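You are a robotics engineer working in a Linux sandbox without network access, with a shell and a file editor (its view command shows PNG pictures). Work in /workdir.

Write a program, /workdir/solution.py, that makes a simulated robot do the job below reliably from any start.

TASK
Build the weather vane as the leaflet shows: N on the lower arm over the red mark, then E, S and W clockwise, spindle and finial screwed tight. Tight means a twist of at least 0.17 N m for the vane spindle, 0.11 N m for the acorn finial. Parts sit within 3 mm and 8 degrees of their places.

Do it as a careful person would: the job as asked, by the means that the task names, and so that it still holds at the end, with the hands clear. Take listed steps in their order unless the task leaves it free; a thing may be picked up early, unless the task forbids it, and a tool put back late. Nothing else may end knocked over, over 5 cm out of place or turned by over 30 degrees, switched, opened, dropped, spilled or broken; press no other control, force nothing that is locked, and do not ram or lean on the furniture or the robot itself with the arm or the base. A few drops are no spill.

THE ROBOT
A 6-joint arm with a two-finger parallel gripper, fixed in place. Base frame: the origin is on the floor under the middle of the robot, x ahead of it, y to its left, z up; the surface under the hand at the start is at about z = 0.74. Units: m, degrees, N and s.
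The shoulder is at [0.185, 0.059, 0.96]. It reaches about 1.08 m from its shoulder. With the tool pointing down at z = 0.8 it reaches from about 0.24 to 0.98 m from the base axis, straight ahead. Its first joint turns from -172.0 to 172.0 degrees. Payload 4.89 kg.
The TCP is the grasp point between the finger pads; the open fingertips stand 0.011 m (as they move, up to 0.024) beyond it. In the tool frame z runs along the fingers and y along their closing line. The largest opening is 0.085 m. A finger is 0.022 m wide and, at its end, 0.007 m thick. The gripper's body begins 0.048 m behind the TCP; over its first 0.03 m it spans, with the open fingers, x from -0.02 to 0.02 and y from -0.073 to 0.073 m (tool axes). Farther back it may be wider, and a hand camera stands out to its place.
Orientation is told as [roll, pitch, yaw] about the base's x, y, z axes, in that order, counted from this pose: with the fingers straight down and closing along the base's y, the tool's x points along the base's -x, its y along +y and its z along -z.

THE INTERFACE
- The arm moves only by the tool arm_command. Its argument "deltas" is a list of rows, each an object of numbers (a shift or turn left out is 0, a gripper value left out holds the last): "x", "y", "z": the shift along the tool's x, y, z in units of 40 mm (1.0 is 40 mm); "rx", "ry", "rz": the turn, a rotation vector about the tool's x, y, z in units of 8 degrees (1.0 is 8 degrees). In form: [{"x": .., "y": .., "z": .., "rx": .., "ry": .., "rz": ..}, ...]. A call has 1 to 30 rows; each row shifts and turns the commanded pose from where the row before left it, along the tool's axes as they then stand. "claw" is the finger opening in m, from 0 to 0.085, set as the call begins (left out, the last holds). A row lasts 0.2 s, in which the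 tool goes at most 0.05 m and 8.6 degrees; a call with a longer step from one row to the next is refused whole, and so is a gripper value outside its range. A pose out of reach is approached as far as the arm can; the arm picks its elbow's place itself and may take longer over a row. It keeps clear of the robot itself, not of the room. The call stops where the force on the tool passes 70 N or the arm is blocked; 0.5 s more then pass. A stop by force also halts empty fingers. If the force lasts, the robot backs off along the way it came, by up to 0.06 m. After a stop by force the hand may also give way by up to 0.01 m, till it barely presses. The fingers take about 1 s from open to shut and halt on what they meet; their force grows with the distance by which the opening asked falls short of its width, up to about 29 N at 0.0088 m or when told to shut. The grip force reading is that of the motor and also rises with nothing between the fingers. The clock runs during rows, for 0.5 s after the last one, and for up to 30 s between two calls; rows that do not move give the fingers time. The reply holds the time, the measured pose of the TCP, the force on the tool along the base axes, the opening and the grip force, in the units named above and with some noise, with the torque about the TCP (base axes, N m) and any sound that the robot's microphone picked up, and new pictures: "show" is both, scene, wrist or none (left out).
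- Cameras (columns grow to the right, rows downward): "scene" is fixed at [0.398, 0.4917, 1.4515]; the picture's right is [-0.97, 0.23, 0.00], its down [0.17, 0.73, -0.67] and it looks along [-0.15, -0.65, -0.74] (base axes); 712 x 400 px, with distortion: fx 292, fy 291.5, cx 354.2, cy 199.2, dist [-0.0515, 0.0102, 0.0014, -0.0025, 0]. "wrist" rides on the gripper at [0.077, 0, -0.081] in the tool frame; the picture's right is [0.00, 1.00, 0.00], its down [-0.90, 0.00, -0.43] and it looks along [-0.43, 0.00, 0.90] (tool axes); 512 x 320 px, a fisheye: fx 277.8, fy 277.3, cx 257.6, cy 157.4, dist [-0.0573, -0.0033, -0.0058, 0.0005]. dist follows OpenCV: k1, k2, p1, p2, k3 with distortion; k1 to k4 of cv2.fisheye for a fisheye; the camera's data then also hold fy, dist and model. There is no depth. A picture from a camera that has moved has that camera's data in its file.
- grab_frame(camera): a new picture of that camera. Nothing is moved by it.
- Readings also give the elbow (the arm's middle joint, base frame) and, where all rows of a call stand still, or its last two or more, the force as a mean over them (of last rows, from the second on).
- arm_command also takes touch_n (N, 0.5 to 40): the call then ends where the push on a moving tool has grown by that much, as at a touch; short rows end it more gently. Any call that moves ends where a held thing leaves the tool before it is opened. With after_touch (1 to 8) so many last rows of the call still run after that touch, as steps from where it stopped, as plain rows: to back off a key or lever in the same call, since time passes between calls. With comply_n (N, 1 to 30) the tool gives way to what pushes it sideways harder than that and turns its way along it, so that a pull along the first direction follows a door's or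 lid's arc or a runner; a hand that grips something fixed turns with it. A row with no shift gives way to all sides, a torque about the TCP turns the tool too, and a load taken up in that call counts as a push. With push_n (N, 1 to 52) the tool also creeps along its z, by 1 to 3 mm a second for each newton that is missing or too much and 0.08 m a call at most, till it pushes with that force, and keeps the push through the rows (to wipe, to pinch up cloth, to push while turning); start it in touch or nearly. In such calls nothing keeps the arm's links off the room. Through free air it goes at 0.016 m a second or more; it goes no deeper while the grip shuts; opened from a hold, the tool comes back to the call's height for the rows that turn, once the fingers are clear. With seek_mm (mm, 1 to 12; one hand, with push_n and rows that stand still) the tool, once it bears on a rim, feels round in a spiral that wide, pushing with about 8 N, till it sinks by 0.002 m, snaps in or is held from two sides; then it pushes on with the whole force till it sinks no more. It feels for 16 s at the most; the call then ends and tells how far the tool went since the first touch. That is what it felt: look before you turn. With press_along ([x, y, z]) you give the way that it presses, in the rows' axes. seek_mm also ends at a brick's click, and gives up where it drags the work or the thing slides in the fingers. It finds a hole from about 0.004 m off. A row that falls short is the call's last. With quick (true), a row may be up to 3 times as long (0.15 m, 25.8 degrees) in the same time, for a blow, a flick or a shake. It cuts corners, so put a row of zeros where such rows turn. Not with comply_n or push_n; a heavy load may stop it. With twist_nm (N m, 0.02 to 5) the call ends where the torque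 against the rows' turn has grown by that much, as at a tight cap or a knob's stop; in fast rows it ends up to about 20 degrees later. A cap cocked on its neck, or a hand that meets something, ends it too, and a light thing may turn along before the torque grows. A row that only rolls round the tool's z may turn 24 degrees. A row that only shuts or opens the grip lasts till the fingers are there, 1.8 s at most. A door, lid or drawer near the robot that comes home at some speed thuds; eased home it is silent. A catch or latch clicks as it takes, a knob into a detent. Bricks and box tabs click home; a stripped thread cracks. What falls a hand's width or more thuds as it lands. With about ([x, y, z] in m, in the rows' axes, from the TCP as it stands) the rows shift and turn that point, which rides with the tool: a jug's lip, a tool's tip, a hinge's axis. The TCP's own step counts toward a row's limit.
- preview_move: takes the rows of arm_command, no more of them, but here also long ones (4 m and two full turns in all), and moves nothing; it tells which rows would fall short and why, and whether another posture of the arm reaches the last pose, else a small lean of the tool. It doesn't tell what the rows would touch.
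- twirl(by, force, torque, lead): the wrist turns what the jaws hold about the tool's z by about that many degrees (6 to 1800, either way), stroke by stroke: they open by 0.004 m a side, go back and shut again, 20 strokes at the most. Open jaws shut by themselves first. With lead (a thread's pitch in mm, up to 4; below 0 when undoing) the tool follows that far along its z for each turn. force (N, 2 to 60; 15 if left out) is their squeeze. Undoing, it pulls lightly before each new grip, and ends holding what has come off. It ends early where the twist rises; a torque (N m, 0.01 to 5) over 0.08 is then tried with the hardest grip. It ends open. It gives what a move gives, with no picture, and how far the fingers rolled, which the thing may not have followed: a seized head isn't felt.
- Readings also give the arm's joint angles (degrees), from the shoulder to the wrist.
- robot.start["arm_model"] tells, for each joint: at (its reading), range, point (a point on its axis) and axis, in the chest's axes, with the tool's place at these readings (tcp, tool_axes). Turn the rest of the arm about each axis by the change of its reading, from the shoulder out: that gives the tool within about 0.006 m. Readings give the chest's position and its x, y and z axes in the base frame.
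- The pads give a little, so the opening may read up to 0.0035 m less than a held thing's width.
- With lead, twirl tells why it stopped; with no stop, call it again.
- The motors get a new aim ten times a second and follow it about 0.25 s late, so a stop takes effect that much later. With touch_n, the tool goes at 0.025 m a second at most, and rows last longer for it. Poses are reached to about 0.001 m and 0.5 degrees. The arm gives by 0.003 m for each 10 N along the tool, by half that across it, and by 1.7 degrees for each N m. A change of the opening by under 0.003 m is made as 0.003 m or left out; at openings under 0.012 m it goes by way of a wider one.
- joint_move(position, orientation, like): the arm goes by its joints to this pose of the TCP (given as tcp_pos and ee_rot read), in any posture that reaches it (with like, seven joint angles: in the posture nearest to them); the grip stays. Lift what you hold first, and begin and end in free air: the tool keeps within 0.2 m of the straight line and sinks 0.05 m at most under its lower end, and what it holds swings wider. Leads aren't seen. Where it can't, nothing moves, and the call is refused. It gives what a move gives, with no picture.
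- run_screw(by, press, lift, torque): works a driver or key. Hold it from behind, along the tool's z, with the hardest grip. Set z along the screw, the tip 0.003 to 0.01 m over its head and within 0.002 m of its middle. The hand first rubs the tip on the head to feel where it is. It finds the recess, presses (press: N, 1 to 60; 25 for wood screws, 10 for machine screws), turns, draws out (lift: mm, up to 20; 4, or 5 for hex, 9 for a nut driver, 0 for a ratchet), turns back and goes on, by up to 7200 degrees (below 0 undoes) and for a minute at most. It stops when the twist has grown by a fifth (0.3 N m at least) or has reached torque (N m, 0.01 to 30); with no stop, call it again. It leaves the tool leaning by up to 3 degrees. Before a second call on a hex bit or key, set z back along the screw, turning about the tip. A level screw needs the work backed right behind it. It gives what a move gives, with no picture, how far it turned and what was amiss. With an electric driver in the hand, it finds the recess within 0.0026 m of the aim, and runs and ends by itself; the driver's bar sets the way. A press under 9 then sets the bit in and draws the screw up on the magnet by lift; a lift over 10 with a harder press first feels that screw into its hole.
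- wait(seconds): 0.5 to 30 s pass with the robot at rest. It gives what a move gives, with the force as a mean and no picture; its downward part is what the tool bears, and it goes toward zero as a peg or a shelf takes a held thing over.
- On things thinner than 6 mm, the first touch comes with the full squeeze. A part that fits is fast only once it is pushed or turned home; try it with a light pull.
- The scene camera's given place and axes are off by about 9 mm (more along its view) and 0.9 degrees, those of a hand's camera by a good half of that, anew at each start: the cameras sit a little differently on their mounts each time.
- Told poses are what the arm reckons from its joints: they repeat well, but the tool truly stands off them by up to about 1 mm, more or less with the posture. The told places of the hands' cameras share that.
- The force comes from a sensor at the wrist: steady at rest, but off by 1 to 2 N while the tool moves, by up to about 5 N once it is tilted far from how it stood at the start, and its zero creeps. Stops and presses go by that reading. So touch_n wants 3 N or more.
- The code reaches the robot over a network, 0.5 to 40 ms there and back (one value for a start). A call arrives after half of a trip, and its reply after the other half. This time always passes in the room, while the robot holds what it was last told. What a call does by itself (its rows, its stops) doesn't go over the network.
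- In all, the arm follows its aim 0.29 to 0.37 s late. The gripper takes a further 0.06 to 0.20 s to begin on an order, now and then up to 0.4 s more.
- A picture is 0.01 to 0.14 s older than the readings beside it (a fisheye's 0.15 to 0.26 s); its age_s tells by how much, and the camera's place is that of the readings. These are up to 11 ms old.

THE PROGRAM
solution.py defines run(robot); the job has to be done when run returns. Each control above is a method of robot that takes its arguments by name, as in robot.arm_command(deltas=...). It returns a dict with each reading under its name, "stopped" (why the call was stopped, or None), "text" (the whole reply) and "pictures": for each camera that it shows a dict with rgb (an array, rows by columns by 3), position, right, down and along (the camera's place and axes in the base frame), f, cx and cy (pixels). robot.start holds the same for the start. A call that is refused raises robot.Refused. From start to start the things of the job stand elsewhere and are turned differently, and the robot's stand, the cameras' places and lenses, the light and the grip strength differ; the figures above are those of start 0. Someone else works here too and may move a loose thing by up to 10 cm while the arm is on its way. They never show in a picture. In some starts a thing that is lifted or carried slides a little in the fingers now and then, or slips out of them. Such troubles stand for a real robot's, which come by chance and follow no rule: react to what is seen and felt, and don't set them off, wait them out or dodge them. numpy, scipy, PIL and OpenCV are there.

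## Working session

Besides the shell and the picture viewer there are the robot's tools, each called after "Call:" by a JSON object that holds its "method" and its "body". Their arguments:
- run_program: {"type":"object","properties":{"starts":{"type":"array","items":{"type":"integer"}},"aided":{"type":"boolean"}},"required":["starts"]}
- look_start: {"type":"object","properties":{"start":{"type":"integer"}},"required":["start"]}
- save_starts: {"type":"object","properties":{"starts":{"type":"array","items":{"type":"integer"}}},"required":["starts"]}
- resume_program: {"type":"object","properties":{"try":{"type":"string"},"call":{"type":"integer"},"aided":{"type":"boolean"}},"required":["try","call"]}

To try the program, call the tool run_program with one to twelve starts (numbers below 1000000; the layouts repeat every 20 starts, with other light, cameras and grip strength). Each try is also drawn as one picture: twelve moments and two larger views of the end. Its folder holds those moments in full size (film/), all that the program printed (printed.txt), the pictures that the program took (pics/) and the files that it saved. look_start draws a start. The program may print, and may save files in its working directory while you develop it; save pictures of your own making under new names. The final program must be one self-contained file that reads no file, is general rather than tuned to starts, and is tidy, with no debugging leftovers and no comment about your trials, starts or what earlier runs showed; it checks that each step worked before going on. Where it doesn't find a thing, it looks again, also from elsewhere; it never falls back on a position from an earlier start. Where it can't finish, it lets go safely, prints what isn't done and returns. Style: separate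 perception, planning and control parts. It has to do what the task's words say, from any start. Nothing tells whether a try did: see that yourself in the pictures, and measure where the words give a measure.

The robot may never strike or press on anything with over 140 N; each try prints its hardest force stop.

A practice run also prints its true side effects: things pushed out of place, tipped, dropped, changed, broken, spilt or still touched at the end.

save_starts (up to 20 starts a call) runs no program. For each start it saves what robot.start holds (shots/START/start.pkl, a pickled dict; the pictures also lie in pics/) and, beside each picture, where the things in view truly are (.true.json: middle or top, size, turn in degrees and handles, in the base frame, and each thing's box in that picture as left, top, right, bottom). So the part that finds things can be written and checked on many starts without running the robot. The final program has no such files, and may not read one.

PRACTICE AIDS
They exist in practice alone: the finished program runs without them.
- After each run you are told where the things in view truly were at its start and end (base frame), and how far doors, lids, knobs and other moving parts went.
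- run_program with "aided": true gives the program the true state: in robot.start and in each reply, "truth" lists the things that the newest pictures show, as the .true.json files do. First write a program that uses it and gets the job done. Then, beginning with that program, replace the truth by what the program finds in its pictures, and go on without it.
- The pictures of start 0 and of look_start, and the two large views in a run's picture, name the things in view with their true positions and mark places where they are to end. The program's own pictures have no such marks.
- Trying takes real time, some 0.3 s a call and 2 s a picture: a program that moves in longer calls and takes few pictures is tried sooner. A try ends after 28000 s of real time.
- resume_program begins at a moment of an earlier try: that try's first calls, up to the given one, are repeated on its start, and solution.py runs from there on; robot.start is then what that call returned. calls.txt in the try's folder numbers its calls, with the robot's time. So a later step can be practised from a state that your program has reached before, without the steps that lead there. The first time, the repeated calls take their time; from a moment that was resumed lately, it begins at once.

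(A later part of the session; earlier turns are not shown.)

```bash
cd /workdir && cat src/c_camera.py src/d_see.py
```

```text
# ======================================================================================================================
# Perception
# ======================================================================================================================

class Camera:
    """The hand's fisheye as it stood for one picture."""

    def __init__(self, picture):
        u, _, v = np.linalg.svd(np.array([picture["right"], picture["down"], picture["along"]], float).T)
        self.told = self.pose = Pose(picture["position"], u @ v)
        self.focal = np.array([picture["f"], picture["fy"]], float)
        self.middle = np.array([picture["cx"], picture["cy"]], float)
        self.dist = np.array(picture["dist"], float)

    def correct(self, mount):
        """Applies the mount's error: a shift and a rotation vector in the camera's own axes."""
        self.pose = self.told * Pose(mount[:3], turn(mount[3:]))

    def project(self, points):
        return self.project_local((np.asarray(points) - self.pose.p) @ self.pose.R)

    def project_local(self, q):
        radius = np.hypot(q[..., 0], q[..., 1]) + 1e-12
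        angle = np.minimum(np.arctan2(radius, q[..., 2]), 1.25)
        a2, k = angle * angle, self.dist
        scale = angle * (1 + a2 * (k[0] + a2 * (k[1] + a2 * (k[2] + a2 * k[3])))) / radius
        return q[..., :2] * scale[..., None] * self.focal + self.middle


def ramp(values, low, high):
    return np.clip((values - low) / (high - low), 0.0, 1.0)


def sample(image, pixels):
    """Bilinear values of an image at an array of (column, row) pairs; zero outside it."""
    flat = np.asarray(pixels, np.float32).reshape(-1, 2)
    padded = np.zeros((len(flat) // 1024 + 1, 1024, 2), np.float32)
    padded.reshape(-1, 2)[:len(flat)] = flat
    values = cv2.remap(image, padded, None, cv2.INTER_LINEAR)
    return values.reshape(-1, *image.shape[2:])[:len(flat)].reshape(np.shape(pixels)[:-1] + image.shape[2:])


def disc(radius):
    return cv2.getStructuringElement(cv2.MORPH_ELLIPSE, (2 * radius + 1, 2 * radius + 1))


def contours(camera, pieces, pose, step=3.0):
    """For each convex piece the points of its outline, about step pixels apart: in the room and in the picture."""
    view = unit(pose(np.vstack(pieces).mean(0)) - camera.pose.p)
    frame = turn(swing(UP, view))
    loops = []
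    for piece in pieces:
        corners = pose(piece)
        local = (corners - camera.pose.p) @ frame
        flat = local[:, :2] / np.maximum(local[:, 2:], 1e-3)
        order = cv2.convexHull(np.float32(flat * 1000), returnPoints=False)[:, 0]
        order = np.append(order, order[0])
        length = np.append(0, np.cumsum(np.linalg.norm(np.diff(camera.project(corners[order]), axis=0), axis=1)))
        marks = np.union1d(length, np.arange(0, length[-1], step))
        points = np.stack([np.interp(marks, length, corners[order, i]) for i in range(3)], axis=1)
        loops.append((points, camera.project(points)))
    return loops


def paint(shape, loops):
    mask = np.zeros(shape, np.uint8)
    for _, pixels in loops:
        cv2.fillPoly(mask, [np.int32(np.round(pixels * 16))], 1, shift=4)
    return mask


class Picture:
    """A picture of the hand camera, with its colours told against the table's wood."""

    def __init__(self, data, tool, opening, load=None):
        self.camera = Camera(data)
        self.rgb = np.array(data["rgb"], np.uint8)
        self.shape = self.rgb.shape[:2]
        self.tool, self.opening, self.load = tool, opening, load

    def mount(self, error, margin):
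        """Takes on the camera's calibration and marks the pixels that the hand leaves free."""
        self.camera.correct(error)
        rows, columns = np.indices(self.shape)
        in_lens = np.hypot(columns - self.camera.middle[0], rows - self.camera.middle[1]) < 0.92 * self.camera.focal[0]
        boxes = [np.array(list(product(*box.T))) for box in finger_boxes(self.opening)]
        hidden = paint(self.shape, [contours(self.camera, [box], self.tool, 12)[0] for box in boxes])
        hidden = cv2.dilate(hidden, disc(margin)) | self.covered_by([self.load] if self.load else [], 8)
        self.free = np.uint8(in_lens & (hidden == 0))
        self.free[[0, 1, -2, -1]] = self.free[:, [0, 1, -2, -1]] = 0

    def covered_by(self, things, margin=1):
        loops = [loop for t in things if self.faces(t) for loop in contours(self.camera, t.kind.pieces, t.pose, 12)]
        return cv2.dilate(paint(self.shape, loops), disc(margin))

    def faces(self, thing):
        ray = thing.middle - self.camera.pose.p
        spread = np.degrees(np.arctan2(thing.kind.radius, np.linalg.norm(ray)))
        return angle_between(ray, self.camera.pose.R[:, 2]) < 55 + spread

    def develop(self, wood):
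        """Makes, for each material, a map of how much a pixel is of it (tones) and one that drops at its rim (edges)."""
        smooth = cv2.GaussianBlur(np.float32(self.rgb), (0, 0), 0.7)
        for _ in range(2):
            r, g, b = np.moveaxis(smooth / wood, 2, 0)
            level = (r + g) / 2 + 6
            yellow, red = ((r + g) / 2 - b) / level, (r - g) / level
            like_wood = (abs(yellow) < 0.13) & (abs(red) < 0.08) & (level > 30) & (self.free > 0)
            fine = smooth[like_wood & (smooth[..., 0] < 245)]
            if len(fine) > 5000:
                wood = np.float32(np.median(fine / fine[:, 1:2], axis=0))
        light = local_mean(r, like_wood)
        for _ in range(2):
            light = local_mean(r, like_wood & (r > 0.8 * light) & (r < 1.15 * light))
        shade = r / light
        copper = ramp(red - 0.3 * np.maximum(yellow, 0), 0.08, 0.2)
        brass = ramp(yellow, 0.12, 0.28) * (1 - copper)
        grey = ramp(-yellow, 0.12, 0.28)
        iron = np.maximum(ramp(-shade, -0.8, -0.55), grey * ramp(-shade, -1.0, -0.85)) * (1 - brass) * (1 - copper)
        pale = ramp(np.maximum(r, b) / light, 1.09, 1.19) * (1 - brass) * (1 - copper)
        under_brass = cv2.morphologyEx(np.maximum(pale, brass), cv2.MORPH_CLOSE, disc(7)) * cv2.dilate(brass, disc(10))
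        pale = np.maximum(pale, under_brass)
        tones = {"iron": iron, "brass": brass, "copper": copper, "pale": pale, "wood": like_wood,
                 "white": grey * ramp(shade, 0.6, 0.85)}
        r, g, b = np.moveaxis(cv2.GaussianBlur(np.float32(self.rgb), (0, 0), 0.6) / wood / light[..., None], 2, 0)
        edges = {"iron": 0.35 * b - r, "brass": (r + g) / 2 - b, "copper": r - g, "white": b - r, "pale": g,
                 "dark": -0.3 * np.log((r + g + b) / 3 + 0.06)}
        self.tones = {name: np.uint8(values * 255.0) for name, values in tones.items()}
        self.edges = {name: np.int16(np.clip(values, -30, 30) * 1000) for name, values in edges.items()}
        return wood

    def tone(self, name):
        return self.tones[name] * np.float32(1 / 255)

    def edge(self, name, pixels):
        return sample(self.edges[name], pixels) * np.float32(0.001)


def local_mean(values, chosen):
    """Smooth mean of the chosen pixels, carried on over the gaps between them."""
    small = cv2.resize(np.dstack([values * chosen, chosen]).astype(np.float32), None, fx=0.25, fy=0.25,
                       interpolation=cv2.INTER_AREA)
    both = cv2.GaussianBlur(small, (0, 0), 3) + 0.02 * cv2.GaussianBlur(small, (0, 0), 12) + (1e-4, 1e-6)
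    return cv2.resize(np.float32(both[..., 0] / both[..., 1]), values.shape[::-1], interpolation=cv2.INTER_LINEAR)


def wood_colour(pictures):
    """The table's colour, with green as one: the warm share of what the pictures show, short of brass and copper."""
    colours = np.vstack([cv2.blur(np.float32(p.rgb), (5, 5))[::4, ::4][p.free[::4, ::4] > 0] for p in pictures])
    colours = colours[(colours[:, 1] > 25) & (colours[:, 0] < 245)]
    warmth = colours[:, 0] / (colours[:, 2] + 1)
    colours = colours[(warmth > np.percentile(warmth, 78)) & (warmth < np.percentile(warmth, 94))]
    return np.float32(np.median(colours / colours[:, 1:2], axis=0))


def outline(picture, thing):
    """Points along a thing's outline: in the room, in the picture, the outward normals there, and their spacing."""
    loops = contours(picture.camera, thing.kind.pieces, thing.pose)
    points = np.vstack([(p[1:] + p[:-1]) / 2 for p, _ in loops])
    steps = np.vstack([np.diff(uv, axis=0) for _, uv in loops])
    pixels, normal = picture.camera.project(points), unit(steps[:, ::-1] * (1, -1))
    outer = sample(np.float32(paint(picture.shape, loops)), pixels + 2.2 * normal) < 0.3
    return points[outer], pixels[outer], normal[outer], steps[outer]


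def darker_within(thing, shifts, pictures, masks):
    """For each shift of a thing, the share of its outline where the pictures are darker within than without."""
    total, length = np.zeros(len(shifts)), 1e-6
    for picture, mask in zip(pictures, masks):
        points, _, normal, steps = outline(picture, thing)
        pixels, weight = picture.camera.project(points + shifts[:, None]), np.linalg.norm(steps, axis=1)
        within, without = pixels - 1.3 * normal, pixels + 1.3 * normal
        drop = picture.edge("dark", within) - picture.edge("dark", without)
        total += (ramp(drop, 0.015, 0.06) * sample(mask, within) * sample(mask, without)) @ weight
        length += weight.sum()
    return total / length


def edge_offsets(picture, thing, reach, free):
    """Where the picture's edges lie against a thing's outline.

    Gives for each outline point: its place, the outward pixels per metre that it moves, the edge's outward offset in
    pixels, the edge's strength (0 to 1) and the length of outline that the point stands for."""
    camera = picture.camera
    points, pixels, normal, steps = outline(picture, thing)
    seen = (sample(free, pixels + 2 * normal) > 0.99) & (sample(free, pixels - 2 * normal) > 0.99)
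    points, steps, normal, pixels = points[seen], steps[seen], normal[seen], pixels[seen]
    offsets = np.arange(-reach - 1.5, reach + 1.6, 0.5)
    across = pixels[:, None] + offsets[:, None] * normal[:, None]
    sideways = unit(steps)[:, None] * 0.8
    profile = sum(picture.edge(thing.kind.tone, across + k * sideways) for k in (-1, 0, 1)) / 3
    drop = (profile[:, :-4] - profile[:, 4:]) * (sample(free, across[:, 2:-2]) > 0.5)
    best = 1 + np.argmax((drop * np.exp(-0.5 * (offsets[2:-2] / reach) ** 2))[:, 1:-1], axis=1)
    before, peak, after = (drop[np.arange(len(best)), best + k] for k in (-1, 0, 1))
    fraction = np.clip(0.5 * (before - after) / np.minimum(before - 2 * peak + after, -1e-6), -1, 1)
    offset = offsets[2:-2][best] + 0.5 * fraction
    slope = np.stack([((camera.project(points + axis * 1e-4) - pixels) * normal).sum(1) / 1e-4 for axis in np.eye(3)], 1)
    return points, slope, offset, ramp(peak, 0.03, 0.12), np.linalg.norm(steps, axis=1) / 3


def robust_step(jacobian, offset, weight, scale, prior_offset, prior_sigma):
    """Least-squares step that fits the offsets, heeds the priors and pays little attention to strays."""
    step = np.zeros(jacobian.shape[1])
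    for spread in (3 * scale, 1.5 * scale, scale, scale):
        w = weight / (1 + ((offset - jacobian @ step) / spread) ** 2) ** 2
        step = np.linalg.solve(jacobian.T * w @ jacobian + np.diag(prior_sigma ** -2.0),
                               jacobian.T * w @ offset + prior_offset / prior_sigma ** 2)
    return step


def fit(thing, pictures, slack, reaches=(6, 3, 2), masks=None):
    """Moves a thing so that its outline meets the edges in the pictures.

    slack holds how far it may be expected to shift along x, y, z and turn about them. Gives the moved thing and the
    share of its visible outline that lies on an edge."""
    masks = masks or [p.free for p in pictures]
    slack = np.array(slack, float) + 1e-7
    moved, total, support = Thing(thing.kind, thing.pose), np.zeros(6), 0.0
    for reach in reaches:
        found = [edge_offsets(p, moved, reach, m) for p, m in zip(pictures, masks) if p.faces(moved)]
        if sum(len(f[0]) for f in found) < 6:
            return moved, 0.0
        points, slope, offset, strength, length = (np.concatenate(part) for part in zip(*found))
        weight = strength * length
        jacobian = np.hstack([slope, np.radians(np.cross(points - moved.middle, slope)), np.ones((len(offset), 1))])
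        step = robust_step(jacobian, offset, weight, 0.4 + reach / 4, np.append(-total, 0), np.append(slack, 0.1))
        moved = Thing(thing.kind, moved.pose.turned(step[3:6], moved.middle).shifted(step[:3]))
        total += step[:6]
        support = float(np.mean((abs(offset - jacobian @ step) < 1) & (weight > 0)))
    return moved, support


def calibrate(foot, pictures):
    """Finds how the camera sits on its mount, together with the foot's pose, from pictures of the foot."""
    error = np.zeros(6)
    sigma = np.array([0.006] * 3 + [0.8] * 3 + [0.02, 0.02, 0.0007, 5.0, 0.3, 0.3])
    for reach in (22, 16, 10, 6, 4, 3, 2, 2):
        rows = []
        for picture in pictures:
            picture.mount(error, 10)
            eye = picture.camera.pose
            for column, kind in enumerate((FOOT, MARK)):
                points, slope, offset, strength, length = edge_offsets(picture, Thing(kind, foot), reach, picture.free)
                local = slope @ eye.R
                rows.append(np.column_stack([-local, -np.radians(np.cross((points - eye.p) @ eye.R, local)), slope,
                                             np.radians(np.cross(points - foot.p, slope)[:, 2]),
                                             np.tile(np.eye(2)[column], (len(offset), 1)), offset, strength * length]))
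        rows = np.vstack(rows)
        prior = np.concatenate([-error, [0, 0, TABLE_Z - foot.p[2], 0, 0, 0]])
        step = robust_step(rows[:, :12], rows[:, 12], rows[:, 13], 0.3 + reach / 5, prior, sigma)
        error += step[:6]
        foot = foot.turned(UP * step[9]).shifted(step[6:9])
    misfit = abs(rows[:, 12] - rows[:, :12] @ step)[rows[:, 13] > 0.3]
    return error, foot, float(np.median(misfit))
```

```bash
cd /workdir && cat src/e_find.py
```

```text
class Map:
    """A patch of the table seen from above: the pictures' tones, laid on level planes and averaged."""

    def __init__(self, pictures, masks, corners, cell):
        self.pictures, self.masks, self.cell = pictures, masks, cell
        self.low = np.min(corners, axis=0)[:2]
        self.shape = tuple(np.int32(np.ptp(corners, axis=0)[:2] / cell / 4 + 1) * 4)
        self.layers = {}

    def places(self, cells):
        return self.low + np.asarray(cells) * self.cell

    def layer(self, tone, height):
        """The tone's mean at a height over the table; one half where nothing was seen."""
        if (tone, height) not in self.layers:
            coarse = self.places(np.moveaxis(np.indices(np.array(self.shape) // 4), 0, 2) * 4 + 1.5)
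            points = np.dstack([coarse, np.full(coarse.shape[:2], TABLE_Z + height)])
            total, weights = np.full(self.shape, 0.005, np.float32), np.full(self.shape, 0.01, np.float32)
            for picture, mask in zip(self.pictures, self.masks):
                nearness = (0.4 / np.linalg.norm(points - picture.camera.pose.p, axis=2)) ** 4
                pixels = cv2.resize(np.float32(picture.camera.project(points)), self.shape[::-1])
                weight = cv2.remap(mask, pixels, None, cv2.INTER_LINEAR) * cv2.resize(nearness, self.shape[::-1])
                total += weight * cv2.remap(picture.tone(tone), pixels, None, cv2.INTER_LINEAR)
                weights += weight
            self.layers[tone, height] = total / weights
        return self.layers[tone, height]

    def from_front(self, places, yaw):
        """Whether a board at these places would turn its face to the robot and to the cameras."""
        eye = np.mean([picture.camera.pose.p[:2] for picture in self.pictures], axis=0)
        return np.minimum(unit(places) @ heading(yaw + 90)[:2], unit(places - eye) @ heading(yaw + 90)[:2]) > 0.3

    def matches(self, kind, rest, table, count):
        """The resting poses on the table whose probes meet the tones best."""
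        anchor, offsets, heights, weights = probes(kind, rest, self.cell)
        levels, level_of = np.unique(heights, return_inverse=True)
        border = int(np.linalg.norm(offsets, axis=1).max()) + 2
        layers = np.stack([self.layer(kind.tone, height) for height in levels])
        stride = 2 if kind.radius > 0.03 else 1
        seeds = np.argwhere(cv2.dilate(np.uint8(layers.max(0) > 0.55), disc(3))[::stride, ::stride]) * stride
        seeds = seeds[inside(table, self.places(seeds), 0.0)]
        if not len(seeds):
            return []
        layers = np.pad(layers, ((0, 0), (border, border), (border, border)), constant_values=0.5)
        step = np.clip(np.degrees(2 * self.cell / kind.radius), 2.5, 15)
        yaws = [0.0] if kind.round and rest % 180 == 0 else np.arange(0, 360, step)
        starts, scores = np.ravel_multi_index((0 * seeds[:, 0], *(seeds + border).T), layers.shape), []
        for yaw in yaws:
            cells = np.int32(np.round(offsets @ turn(UP * yaw)[:2, :2].T))
            steps = (level_of * layers.shape[1] + cells[:, 0]) * layers.shape[2] + cells[:, 1]
            scores.append(layers.ravel()[starts[:, None] + steps] @ weights)
            if kind is LEAFLET:
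                scores[-1] *= self.from_front(self.places(seeds), yaw)
        best, score, found = np.argmax(scores, axis=0), np.max(scores, axis=0), []
        while len(found) < count and score.max() > 0.12:
            i = np.argmax(score)
            place = self.places(seeds[i]) - turn(UP * yaws[best[i]])[:2, :2] @ anchor
            found.append((score[i], kind.resting(rest, place, yaws[best[i]])))
            score[np.linalg.norm(seeds - seeds[i], axis=1) * self.cell < 0.025] = 0
        return found


@lru_cache(maxsize=None)
def probes(kind, rest, cell):
    """Test points in and around a resting part: their anchor, offsets from it in cells, heights and weights."""
    pose, half = kind.resting(rest).raised(-TABLE_Z), int(kind.radius / cell) + 6
    clouds, sections = [pose(skin(piece, kind.spacing)) for piece in kind.pieces], []
    for height in np.array([4, 12, 22, 35, 50, 70, 95, 150, 210]) * MM:
        section = np.zeros((2 * half, 2 * half), np.uint8)
        for cloud in clouds:
            slab = cloud[abs(cloud[:, 2] - height) < max(kind.spacing, 3.5 * MM), 1::-1]
            if len(slab):
                cv2.fillPoly(section, [cv2.convexHull(np.int32((slab / cell + half) * 16))], 1, shift=4)
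        around = cv2.dilate(section, disc(4)) - cv2.dilate(section, disc(2))
        sections.append([np.insert(np.argwhere(mask) - float(half), 2, height, axis=1) for mask in (section, around)])
    solid, around = (np.vstack(part) for part in zip(*sections))
    solid, around = (part[np.linspace(0, len(part) - 1, 90, dtype=int)] for part in (solid, around))
    anchor = solid[np.argmin(np.hypot(solid[:, 0], solid[:, 1])), :2]
    both = np.vstack([solid, around])
    return anchor * cell, both[:, :2] - anchor, both[:, 2], np.repeat(np.float32([1, -1]) / 90, 90)


def inside(polygon, points, margin):
    """Which points lie at least a margin inside a convex polygon."""
    sides = ConvexHull(polygon).equations
    return (np.asarray(points)[..., :2] @ sides[:, :2].T + sides[:, 2]).max(axis=-1) < -margin


def find_table(pictures, start):
    """The outline of the wooden top that lies nearest to the hand's start."""
    top = Map(pictures, [p.free for p in pictures], [start[:2] - 1.1, start[:2] + 1.1], 4 * MM)
    wood = cv2.morphologyEx(np.uint8(top.layer("wood", 0.0) > 0.65), cv2.MORPH_CLOSE, disc(4))
    wood = cv2.morphologyEx(wood, cv2.MORPH_OPEN, disc(6))
    _, labels, stats, _ = cv2.connectedComponentsWithStats(wood)
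    cells = np.argwhere((labels > 0) & (stats[labels, cv2.CC_STAT_AREA] * top.cell ** 2 > 0.08))
    if not len(cells):
        return None
    nearest = cells[np.argmin(np.linalg.norm(top.places(cells) - start[:2], axis=1))]
    return top.places(cv2.convexHull(np.int32(np.argwhere(labels == labels[tuple(nearest)])))[:, 0])


@dataclass
class Verdict:
    """The share of a thing that is in view, how much more of its tone lies within its outline than around it, the share of its
    outline that lies on edges, and how much of the pictures it accounts for."""
    in_view: float
    contrast: float
    support: float
    merit: float

    def bears_out(self, kind):
        return self.contrast > 0.28 and self.merit > 0 and (self.support > 0.45 or not kind.grips)


class Sighting:
    """What a set of pictures shows, as its things are accounted for one by one."""

    def __init__(self, pictures, table, known):
        self.pictures, self.table, self.known = pictures, table, []
        self.tops = [np.zeros(p.shape, np.uint8) for p in pictures]
        self.claims = [{"iron": 1 - paint(p.shape, [(None, p.camera.project(rim(table)))])} for p in pictures]
        for thing in known:
            self.account_for(thing)

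    def account_for(self, thing):
        self.known.append(thing)
        for picture, top, claims in zip(self.pictures, self.tops, self.claims):
            if not picture.faces(thing):
                continue
            for loop in contours(picture.camera, thing.kind.pieces, thing.pose, 12):
                covered = cv2.dilate(paint(picture.shape, [loop]), disc(8 if thing.kind is LEAFLET else 2))
                np.maximum(top, covered * np.uint8(np.clip((loop[0][:, 2].max() - TABLE_Z) / MM, 0, 255)), out=top)
                claims[thing.kind.tone] = claims.get(thing.kind.tone, 0) | covered

    def mask(self, index, tone, height):
        """The pixels of a picture in which something new of that tone and at that height would show."""
        lower = self.tops[index] < int(np.clip((height - TABLE_Z) / MM, 1, 255))
        return self.pictures[index].free * lower * (self.claims[index].get(tone, 0) == 0)

    def best_views(self, thing, count=6):
        """The indices of the pictures that show most of a thing."""
        points, ranked = thing.cloud[::len(thing.kind.cloud) // 40 + 1], []
        for i, p in enumerate(self.pictures):
            share = sample(p.free, p.camera.project(points)).mean() if p.faces(thing) else 0.0
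            if share > 0.3:
                ranked.append((share / np.linalg.norm(thing.middle - p.camera.pose.p), i))
        return [i for _, i in sorted(ranked, reverse=True)[:count]]

    def judge(self, thing):
        """Weighs a thing against the pictures."""
        kind, sums, size = thing.kind, np.zeros(8), 0.0
        matt = Thing(replace(kind, pieces=kind.pieces[:len(kind.pieces) - kind.polished]), thing.pose)
        for i in self.best_views(thing):
            picture = self.pictures[i]
            mask, own = self.mask(i, kind.tone, thing.middle[2]), picture.tone(kind.tone)
            loops = contours(picture.camera, kind.pieces, thing.pose, 6)
            whole, solid = paint(picture.shape, loops), paint(picture.shape, loops[:len(matt.kind.pieces)]) > 0
            around = cv2.dilate(whole, disc(5)) > cv2.dilate(whole, disc(2))
            bare = np.maximum(picture.tone("wood"), self.claims[i].get("pale", 0))[solid] * (kind.tone != "pale")
            votes = mask[whole > 0] @ own[whole > 0] - mask[solid] @ ((1 - own[solid]) * (0.3 + 0.7 * bare))
            size += votes * (np.linalg.norm(thing.middle - picture.camera.pose.p) / picture.camera.focal[0]) ** 2
            _, _, offset, strength, length = edge_offsets(picture, matt, 3, mask)
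            sums += (mask[solid] @ own[solid], max(mask[solid].sum(), 0.4 * picture.free[solid].sum()),
                     mask[around] @ own[around], mask[around].sum(),
                     length @ (np.minimum(2 * strength, 1) * ramp(-abs(offset), -1.6, -0.8)), length.sum(),
                     mask[solid].sum(), solid.sum())
        within, around, support, in_view = sums[0::2] / np.maximum(sums[1::2], 1.0)
        return Verdict(in_view, within - around, support, size * (0.1 + support))

    def settled(self, thing):
        """The thing in its nearest rest: on the table, in the rack, or on the plate or fixture under its middle."""
        kind, floor = thing.kind, TABLE_Z
        if kind in LETTERS and thing.rest == 0:
            floor += RACK_SLOTS[0].p[2]
        elif kind.radius < 0.06:
            bases = [base.pose(base.kind.pieces[0]) for base in self.known if base.kind in (FOOT, *FIXTURES)]
            floor = max((base[:, 2].max() for base in bases if inside(base[:, :2], thing.middle, 0.0)), default=floor)
        return Thing(kind, kind.resting(thing.rest, thing.middle, thing.pose.yaw).raised(floor - TABLE_Z))

    def fitted(self, thing, slack, reaches):
        views = self.best_views(thing)
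        masks = [self.mask(i, thing.kind.tone, thing.middle[2]) for i in views]
        return fit(thing, [self.pictures[i] for i in views], slack, reaches, masks)[0]

    def has_prop(self, thing):
        return any(np.linalg.norm(other.cloud - thing.middle, axis=1).min() < thing.kind.radius
                   for other in self.known if other.kind is not LEAFLET)

    def refine(self, thing, reaches=(5, 3, 2)):
        """Fits a loose thing to the edges. It is taken to be at rest, unless they show it propped up on something."""
        kind = thing.kind
        if kind.grips:
            propped = kind.radius > 0.1 or self.has_prop(thing)
            thing = self.fitted(thing, (0.01, 0.01, 0.008, 6.0 * propped, 6.0 * propped, 10.0), reaches)
            level, reaches = self.settled(thing), reaches[-1:]
            if propped and np.median(abs(thing.cloud - level.cloud)[:, 2]) > 3 * MM \
                    and thing.middle[2] > level.middle[2] - 8 * MM * (thing.pose.gap(level.pose)[1] > 15):
                return thing
        return self.fitted(self.settled(thing), (0.01, 0.01, 0, 0, 0, 10.0), reaches)

    def tumbled(self, kind, corners):
        """Guesses at a part that lies anyhow, where the pictures agree on most of its tone that is not accounted for."""
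        votes = [cv2.GaussianBlur(self.mask(i, kind.tone, TABLE_Z + 0.25) * (p.tone(kind.tone) - 0.5), (0, 0), 1)
                 for i, p in enumerate(self.pictures)]
        (x0, y0), (x1, y1) = np.min(corners, axis=0), np.max(corners, axis=0)
        grid = np.mgrid[x0:x1:0.006, y0:y1:0.006, TABLE_Z + 0.003:TABLE_Z + 0.2:0.006].reshape(3, -1).T
        grid = grid[inside(self.table, grid, 0.0)]
        grid = grid[sum(sample(vote, p.camera.project(grid)) for vote, p in zip(votes, self.pictures)) > 0.75]
        if len(grid) < 4:
            return []
        middle = grid[np.argmax(cKDTree(grid).query_ball_point(grid, 0.7 * kind.radius, return_length=True))]
        views = [(self.pictures[i].camera, votes[i]) for i in self.best_views(Thing(RING, Pose(middle)))]
        guesses = [self.fitted(Thing(kind, pose), (0.01,) * 3 + (20.0,) * 3, (5, 4, 3, 3, 2, 2))
                   for pose in distinct(climb(kind, middle, views)[:120])[:12]]
        return [guess for guess in map(self.refine, guesses) if self.judge(guess).support > 0.7]

    def search(self, kinds, corners, hints=()):
        """Finds things of these kinds within a patch of the table, those first that account for most."""
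        wanted, found, cell = list(kinds), [], 6 * MM if LEAFLET in kinds else 2 * MM
        while wanted:
            guesses, maps = [], {}
            for kind in dict.fromkeys(wanted):
                if kind.tone not in maps:
                    masks = [self.mask(i, kind.tone, TABLE_Z + 0.03) for i in range(len(self.pictures))]
                    maps[kind.tone] = Map(self.pictures, masks, corners, cell)
                matches = [m for rest in kind.rests for m in maps[kind.tone].matches(kind, rest, self.table, 7)]
                best = max((score for score, _ in matches), default=0.0)
                poses = [self.settled(Thing(kind, pose)).pose for score, pose in matches if score > 0.55 * best]
                poses += [hint.pose for hint in hints if hint.kind is kind or {kind, hint.kind} <= set(LETTERS)]
                if kind in LETTERS:
                    poses += [pose.turned(UP * 180, pose(kind.middle)) for pose in poses if pose.lean < 45]
                guesses += [self.refine(Thing(kind, pose)) for pose in distinct(poses)]
            taken = self.choose(guesses, wanted)
            if not taken:
                break
            found += taken
        for kind in [kind for kind in dict.fromkeys(wanted) if kind.grips]:
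            found += self.choose(self.tumbled(kind, corners), wanted)
        return found

    def choose(self, guesses, wanted):
        """Takes the best guesses in turn, and strikes their kinds off the wanted list."""
        ranked, taken = [(np.inf, guess) for guess in guesses], []
        while ranked:
            _, guess = ranked.pop()
            if guess.kind not in wanted:
                continue
            verdict = self.judge(guess)
            if not verdict.bears_out(guess.kind):
                continue
            if ranked and verdict.merit < ranked[-1][0]:
                ranked = sorted(ranked + [(verdict.merit, guess)], key=lambda entry: entry[0])
                continue
            if guess.kind.grips and verdict.support < 0.7 and self.has_prop(guess):
                rivals = self.tumbled(guess.kind, patch(guess.middle, guess.kind.radius))
                guess = max([guess] + rivals, key=lambda rival: self.judge(rival).merit)
            taken.append(self.refine(guess, (3, 2)))
            wanted.remove(guess.kind)
            self.account_for(taken[-1])
        return taken


def climb(kind, middle, views, count=400):
    """Scatters poses about a point and lets each climb until it covers the most votes; gives them, best first."""
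    rng = np.random.default_rng(0)
    points = rng.choice(kind.cloud, 80) - kind.middle
    places, turns, scores = np.tile(middle, (count, 1)), Rotation.random(count, rng).as_matrix(), np.full(count, -np.inf)
    for spread in np.geomspace(0.3, 0.03, 70):
        new_places = places + rng.normal(0, 0.5 * spread * kind.radius, places.shape)
        new_turns = Rotation.from_rotvec(rng.normal(0, spread, places.shape)).as_matrix() @ turns
        cloud, new_scores = points @ new_turns.transpose(0, 2, 1) + new_places[:, None], 0.0
        for camera, votes in views:
            pixels = camera.project(cloud)
            offsets = pixels - pixels.mean(1, keepdims=True)
            area = np.sqrt(np.linalg.det(offsets.transpose(0, 2, 1) @ offsets))
            new_scores += area * (sample(votes, pixels) + 0.25 - (cloud[..., 2] < TABLE_Z - MM)).mean(1)
        better = new_scores > scores
        places[better], turns[better], scores[better] = new_places[better], new_turns[better], new_scores[better]
    return [Pose(places[i] - turns[i] @ kind.middle, turns[i]) for i in np.argsort(-scores)]


def distinct(poses):
    return [pose for i, pose in enumerate(poses)
            if not any(distance < 3 * MM and angle < 8 for distance, angle in map(pose.gap, poses[:i]))]


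def patch(point, half):
    return [point[:2] - half, point[:2] + half]


def rim(polygon):
    """Points along the table's outline."""
    loop = np.vstack([np.linspace(a, b, 8) for a, b in zip(polygon, np.roll(polygon, -1, axis=0))])
    return np.insert(loop, 2, TABLE_Z, axis=1)
```

```bash
cd /workdir && cat src/f_bench.py
```

```text
class Bench:
    """What is known of the table: its outline, the things on it, and how far the vane is built."""

    def __init__(self):
        self.table, self.foot, self.facing = None, None, None
        self.fixed, self.loose, self.built = [], [], []

    def vane(self, steps=None):
        steps = self.built if steps is None else steps
        return [Thing(FOOT, self.foot)] + [step.thing(self.foot) for step in steps] if self.foot else []

    def things(self):
        return self.fixed + self.loose + self.vane()

    def missing(self, held=None):
        """The kinds of the parts that are neither built in nor seen to lie somewhere."""
        wanted = Counter(step.kind for step in STEPS if step not in self.built) + Counter(FIXTURES)
        return list((wanted - Counter(thing.kind for thing in self.loose + self.fixed + [held] * bool(held))).elements())

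    def sighting(self, pictures, things):
        return Sighting(pictures, self.table, things + self.vane() + [Thing(MARK, self.foot)])

    def find_leaflet(self, pictures):
        """Finds the leaflet or fits it afresh. Its lower edge shows best, so it is slid along that to meet its sides."""
        sighting, known = Sighting(pictures, self.table, []), [t for t in self.fixed if t.kind is LEAFLET]
        for board in known or Sighting(pictures, self.table, []).search([LEAFLET], self.table):
            views = [pictures[i] for i in sighting.best_views(board, 8)]
            starts = [Thing(LEAFLET, board.pose * Pose(X * shift)) for shift in np.arange(-0.12, 0.13, 0.015)]
            fits = [fit(start, views, (0.01, 0.01, 0, 0, 0, 3.0), (8, 4, 2)) for start in starts]
            self.fixed = [max(fits, key=lambda pair: pair[1])[0]] + [t for t in self.fixed if t not in known]

    def find_foot(self, pictures):
        """Searches the whole table for the foot. Unless its mark shows otherwise, it has turned as little as can be."""
        leaflet = [thing for thing in self.fixed if thing.kind is LEAFLET]
        found = Sighting(pictures, self.table, leaflet).search([FOOT], self.table)
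        if found:
            yaw = self.foot.yaw if self.foot else 0.0
            self.foot = min(quarters(found[0].pose), key=lambda pose: abs(wrap(pose.yaw - yaw)))
            self.face_mark(pictures)
        return bool(found)

    def face_mark(self, pictures):
        """Takes the square foot to be turned so that its red mark lies where it is seen; gives the mark's contrast."""
        plain = Sighting(pictures, self.table, [])
        contrast, foot = max(((plain.judge(Thing(MARK, pose)).contrast, pose) for pose in quarters(self.foot)),
                             key=lambda pair: pair[0])
        if contrast > 0.25:
            self.foot = foot
        return contrast

    def track_foot(self, pictures):
        """Fits the foot afresh; tells whether the pictures show it about where it was."""
        others = self.loose + self.vane()[1:]
        masks = [picture.free * (1 - picture.covered_by(others, 3)) for picture in pictures]
        foot, support = fit(Thing(FOOT, self.foot), pictures, (0.006, 0.006, 0, 0, 0, 4.0), (9, 5, 3, 2), masks)
        if support > 0.5:
            self.foot = foot.pose
        return support > 0.5

    def update(self, pictures, corners, doubted=()):
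        """Finds anew the doubted things, those that the pictures deny and those that are missing."""
        sighting = self.sighting(pictures, [thing for thing in self.fixed if thing.kind is LEAFLET])
        for things in (self.fixed, self.loose):
            hints = [Thing(NORTH, rack.pose * slot) for rack in self.fixed if rack.kind is RACK for slot in RACK_SLOTS]
            for thing in sorted(things, key=lambda t: -t.kind.radius):
                verdict = sighting.judge(thing)
                if thing in doubted or (verdict.in_view > 0.6 and verdict.contrast < 0.1):
                    things.remove(thing)
                    hints.append(thing)
                elif thing.kind is not LEAFLET:
                    sighting.account_for(thing)
            kinds = [kind for kind in self.missing() if (kind in FIXTURES) == (things is self.fixed)]
            things += map(self.faced, sighting.search(kinds, corners, hints))
        for kind in (SKIRT, WASHER, SPINDLE):
            if kind in self.missing():
                self.loose += self.search_plate(kind, pictures)

    def search_plate(self, kind, pictures):
        """An iron part on the foot's iron plate shows only in close, slanted views, by being darker than the plate."""
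        foot = self.foot
        pictures = [p for p in pictures if foot.gap(p.camera.pose)[0] < 0.33
                    and angle_between(p.camera.pose.p - foot.p, UP) > 30
                    and angle_between(foot.p - p.camera.pose.p, p.camera.pose.R[:, 2]) < 25]
        if len(pictures) < 2:
            return []
        others = [Thing(POST, foot), Thing(MARK, foot)] + self.vane()[1:] + self.loose
        tops = [cv2.erode(paint(p.shape, contours(p.camera, [PLATE[PLATE[:, 2] > 0]], foot)), disc(2)) for p in pictures]
        masks = [p.free * top * (1 - p.covered_by(others, 2)) for p, top in zip(pictures, tops)]
        shifts = np.array(list(product(range(-66, 67, 2), range(-66, 67, 2), [0]))) * MM @ foot.R.T
        guesses = []
        for rest in kind.rests:
            for yaw in range(0, 360, 12 if rest % 180 else 360):
                pose = kind.resting(rest, foot.p, yaw).raised(PLATE[:, 2].max())
                scores = darker_within(Thing(kind, pose), shifts, pictures, masks)
                guesses.append((scores.max() - 0.03 * bool(rest), pose.shifted(shifts[np.argmax(scores)])))
        score, pose = max(guesses, key=lambda guess: guess[0])
        return [Thing(kind, pose)] if score > 0.27 else []

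    def last_look(self, thing, picture):
        """The small shift that a picture shows a part to have against its known pose, or None if it has moved."""
        sighting = self.sighting([picture], [other for other in self.fixed + self.loose if other is not thing])
        seen, _ = fit(thing, [picture], (0.003, 0.003, 0, 0, 0, 0.0 if thing.kind.round and not thing.rest else 2.0),
                      (7, 4, 2), [sighting.mask(0, thing.kind.tone, thing.middle[2])])
        verdict = sighting.judge(seen)
        if verdict.in_view < 0.25:
            return Pose()
        if np.linalg.norm(seen.middle - thing.middle) < 4 * MM and verdict.contrast > 0.2 and verdict.support > 0.3:
            return seen.pose * thing.pose.inverse()
        return None

    def faced(self, thing):
        """The W looks alike from both sides; it is taken to face the way the other letters do."""
        if thing.kind in LETTERS and thing.pose.lean < 20:
            if thing.kind is not WEST:
                self.facing = thing.pose.yaw
            elif self.facing is not None and abs(wrap(thing.pose.yaw - self.facing)) > 90:
                return Thing(WEST, thing.pose.turned(UP * 180))
        return thing

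    def seen_on_vane(self, step, pictures):
        """The part as the pictures show it at or above its seat, or None."""
        sighting, expected = Sighting(pictures, self.table, []), step.thing(self.foot)
        above = [t for t in self.vane([s for s in self.built if s != step]) if t.middle[2] > expected.middle[2]]
        masks = [picture.free * (1 - picture.covered_by(above, 2)) for picture in pictures]
        if step.kind is SKIRT:
            shifts = np.array(list(product((-MM, 0, MM), repeat=3)))
            if darker_within(expected, shifts, pictures, [picture.free for picture in pictures]).max() > 0.28:
                return expected
        starts = [Thing(step.kind, expected.pose.raised(h * MM)) for h in np.arange(0, step.entry - step.seat + 6, 6)]
        fits = [fit(start, pictures, (0.0015, 0.0015, 0.004, 0, 0, 6.0), (5, 3, 2), masks)[0] for start in starts]
        verdict, seen = max(((sighting.judge(thing), thing) for thing in fits), key=lambda pair: pair[0].merit)
        return seen if verdict.contrast > 0.3 else None
```

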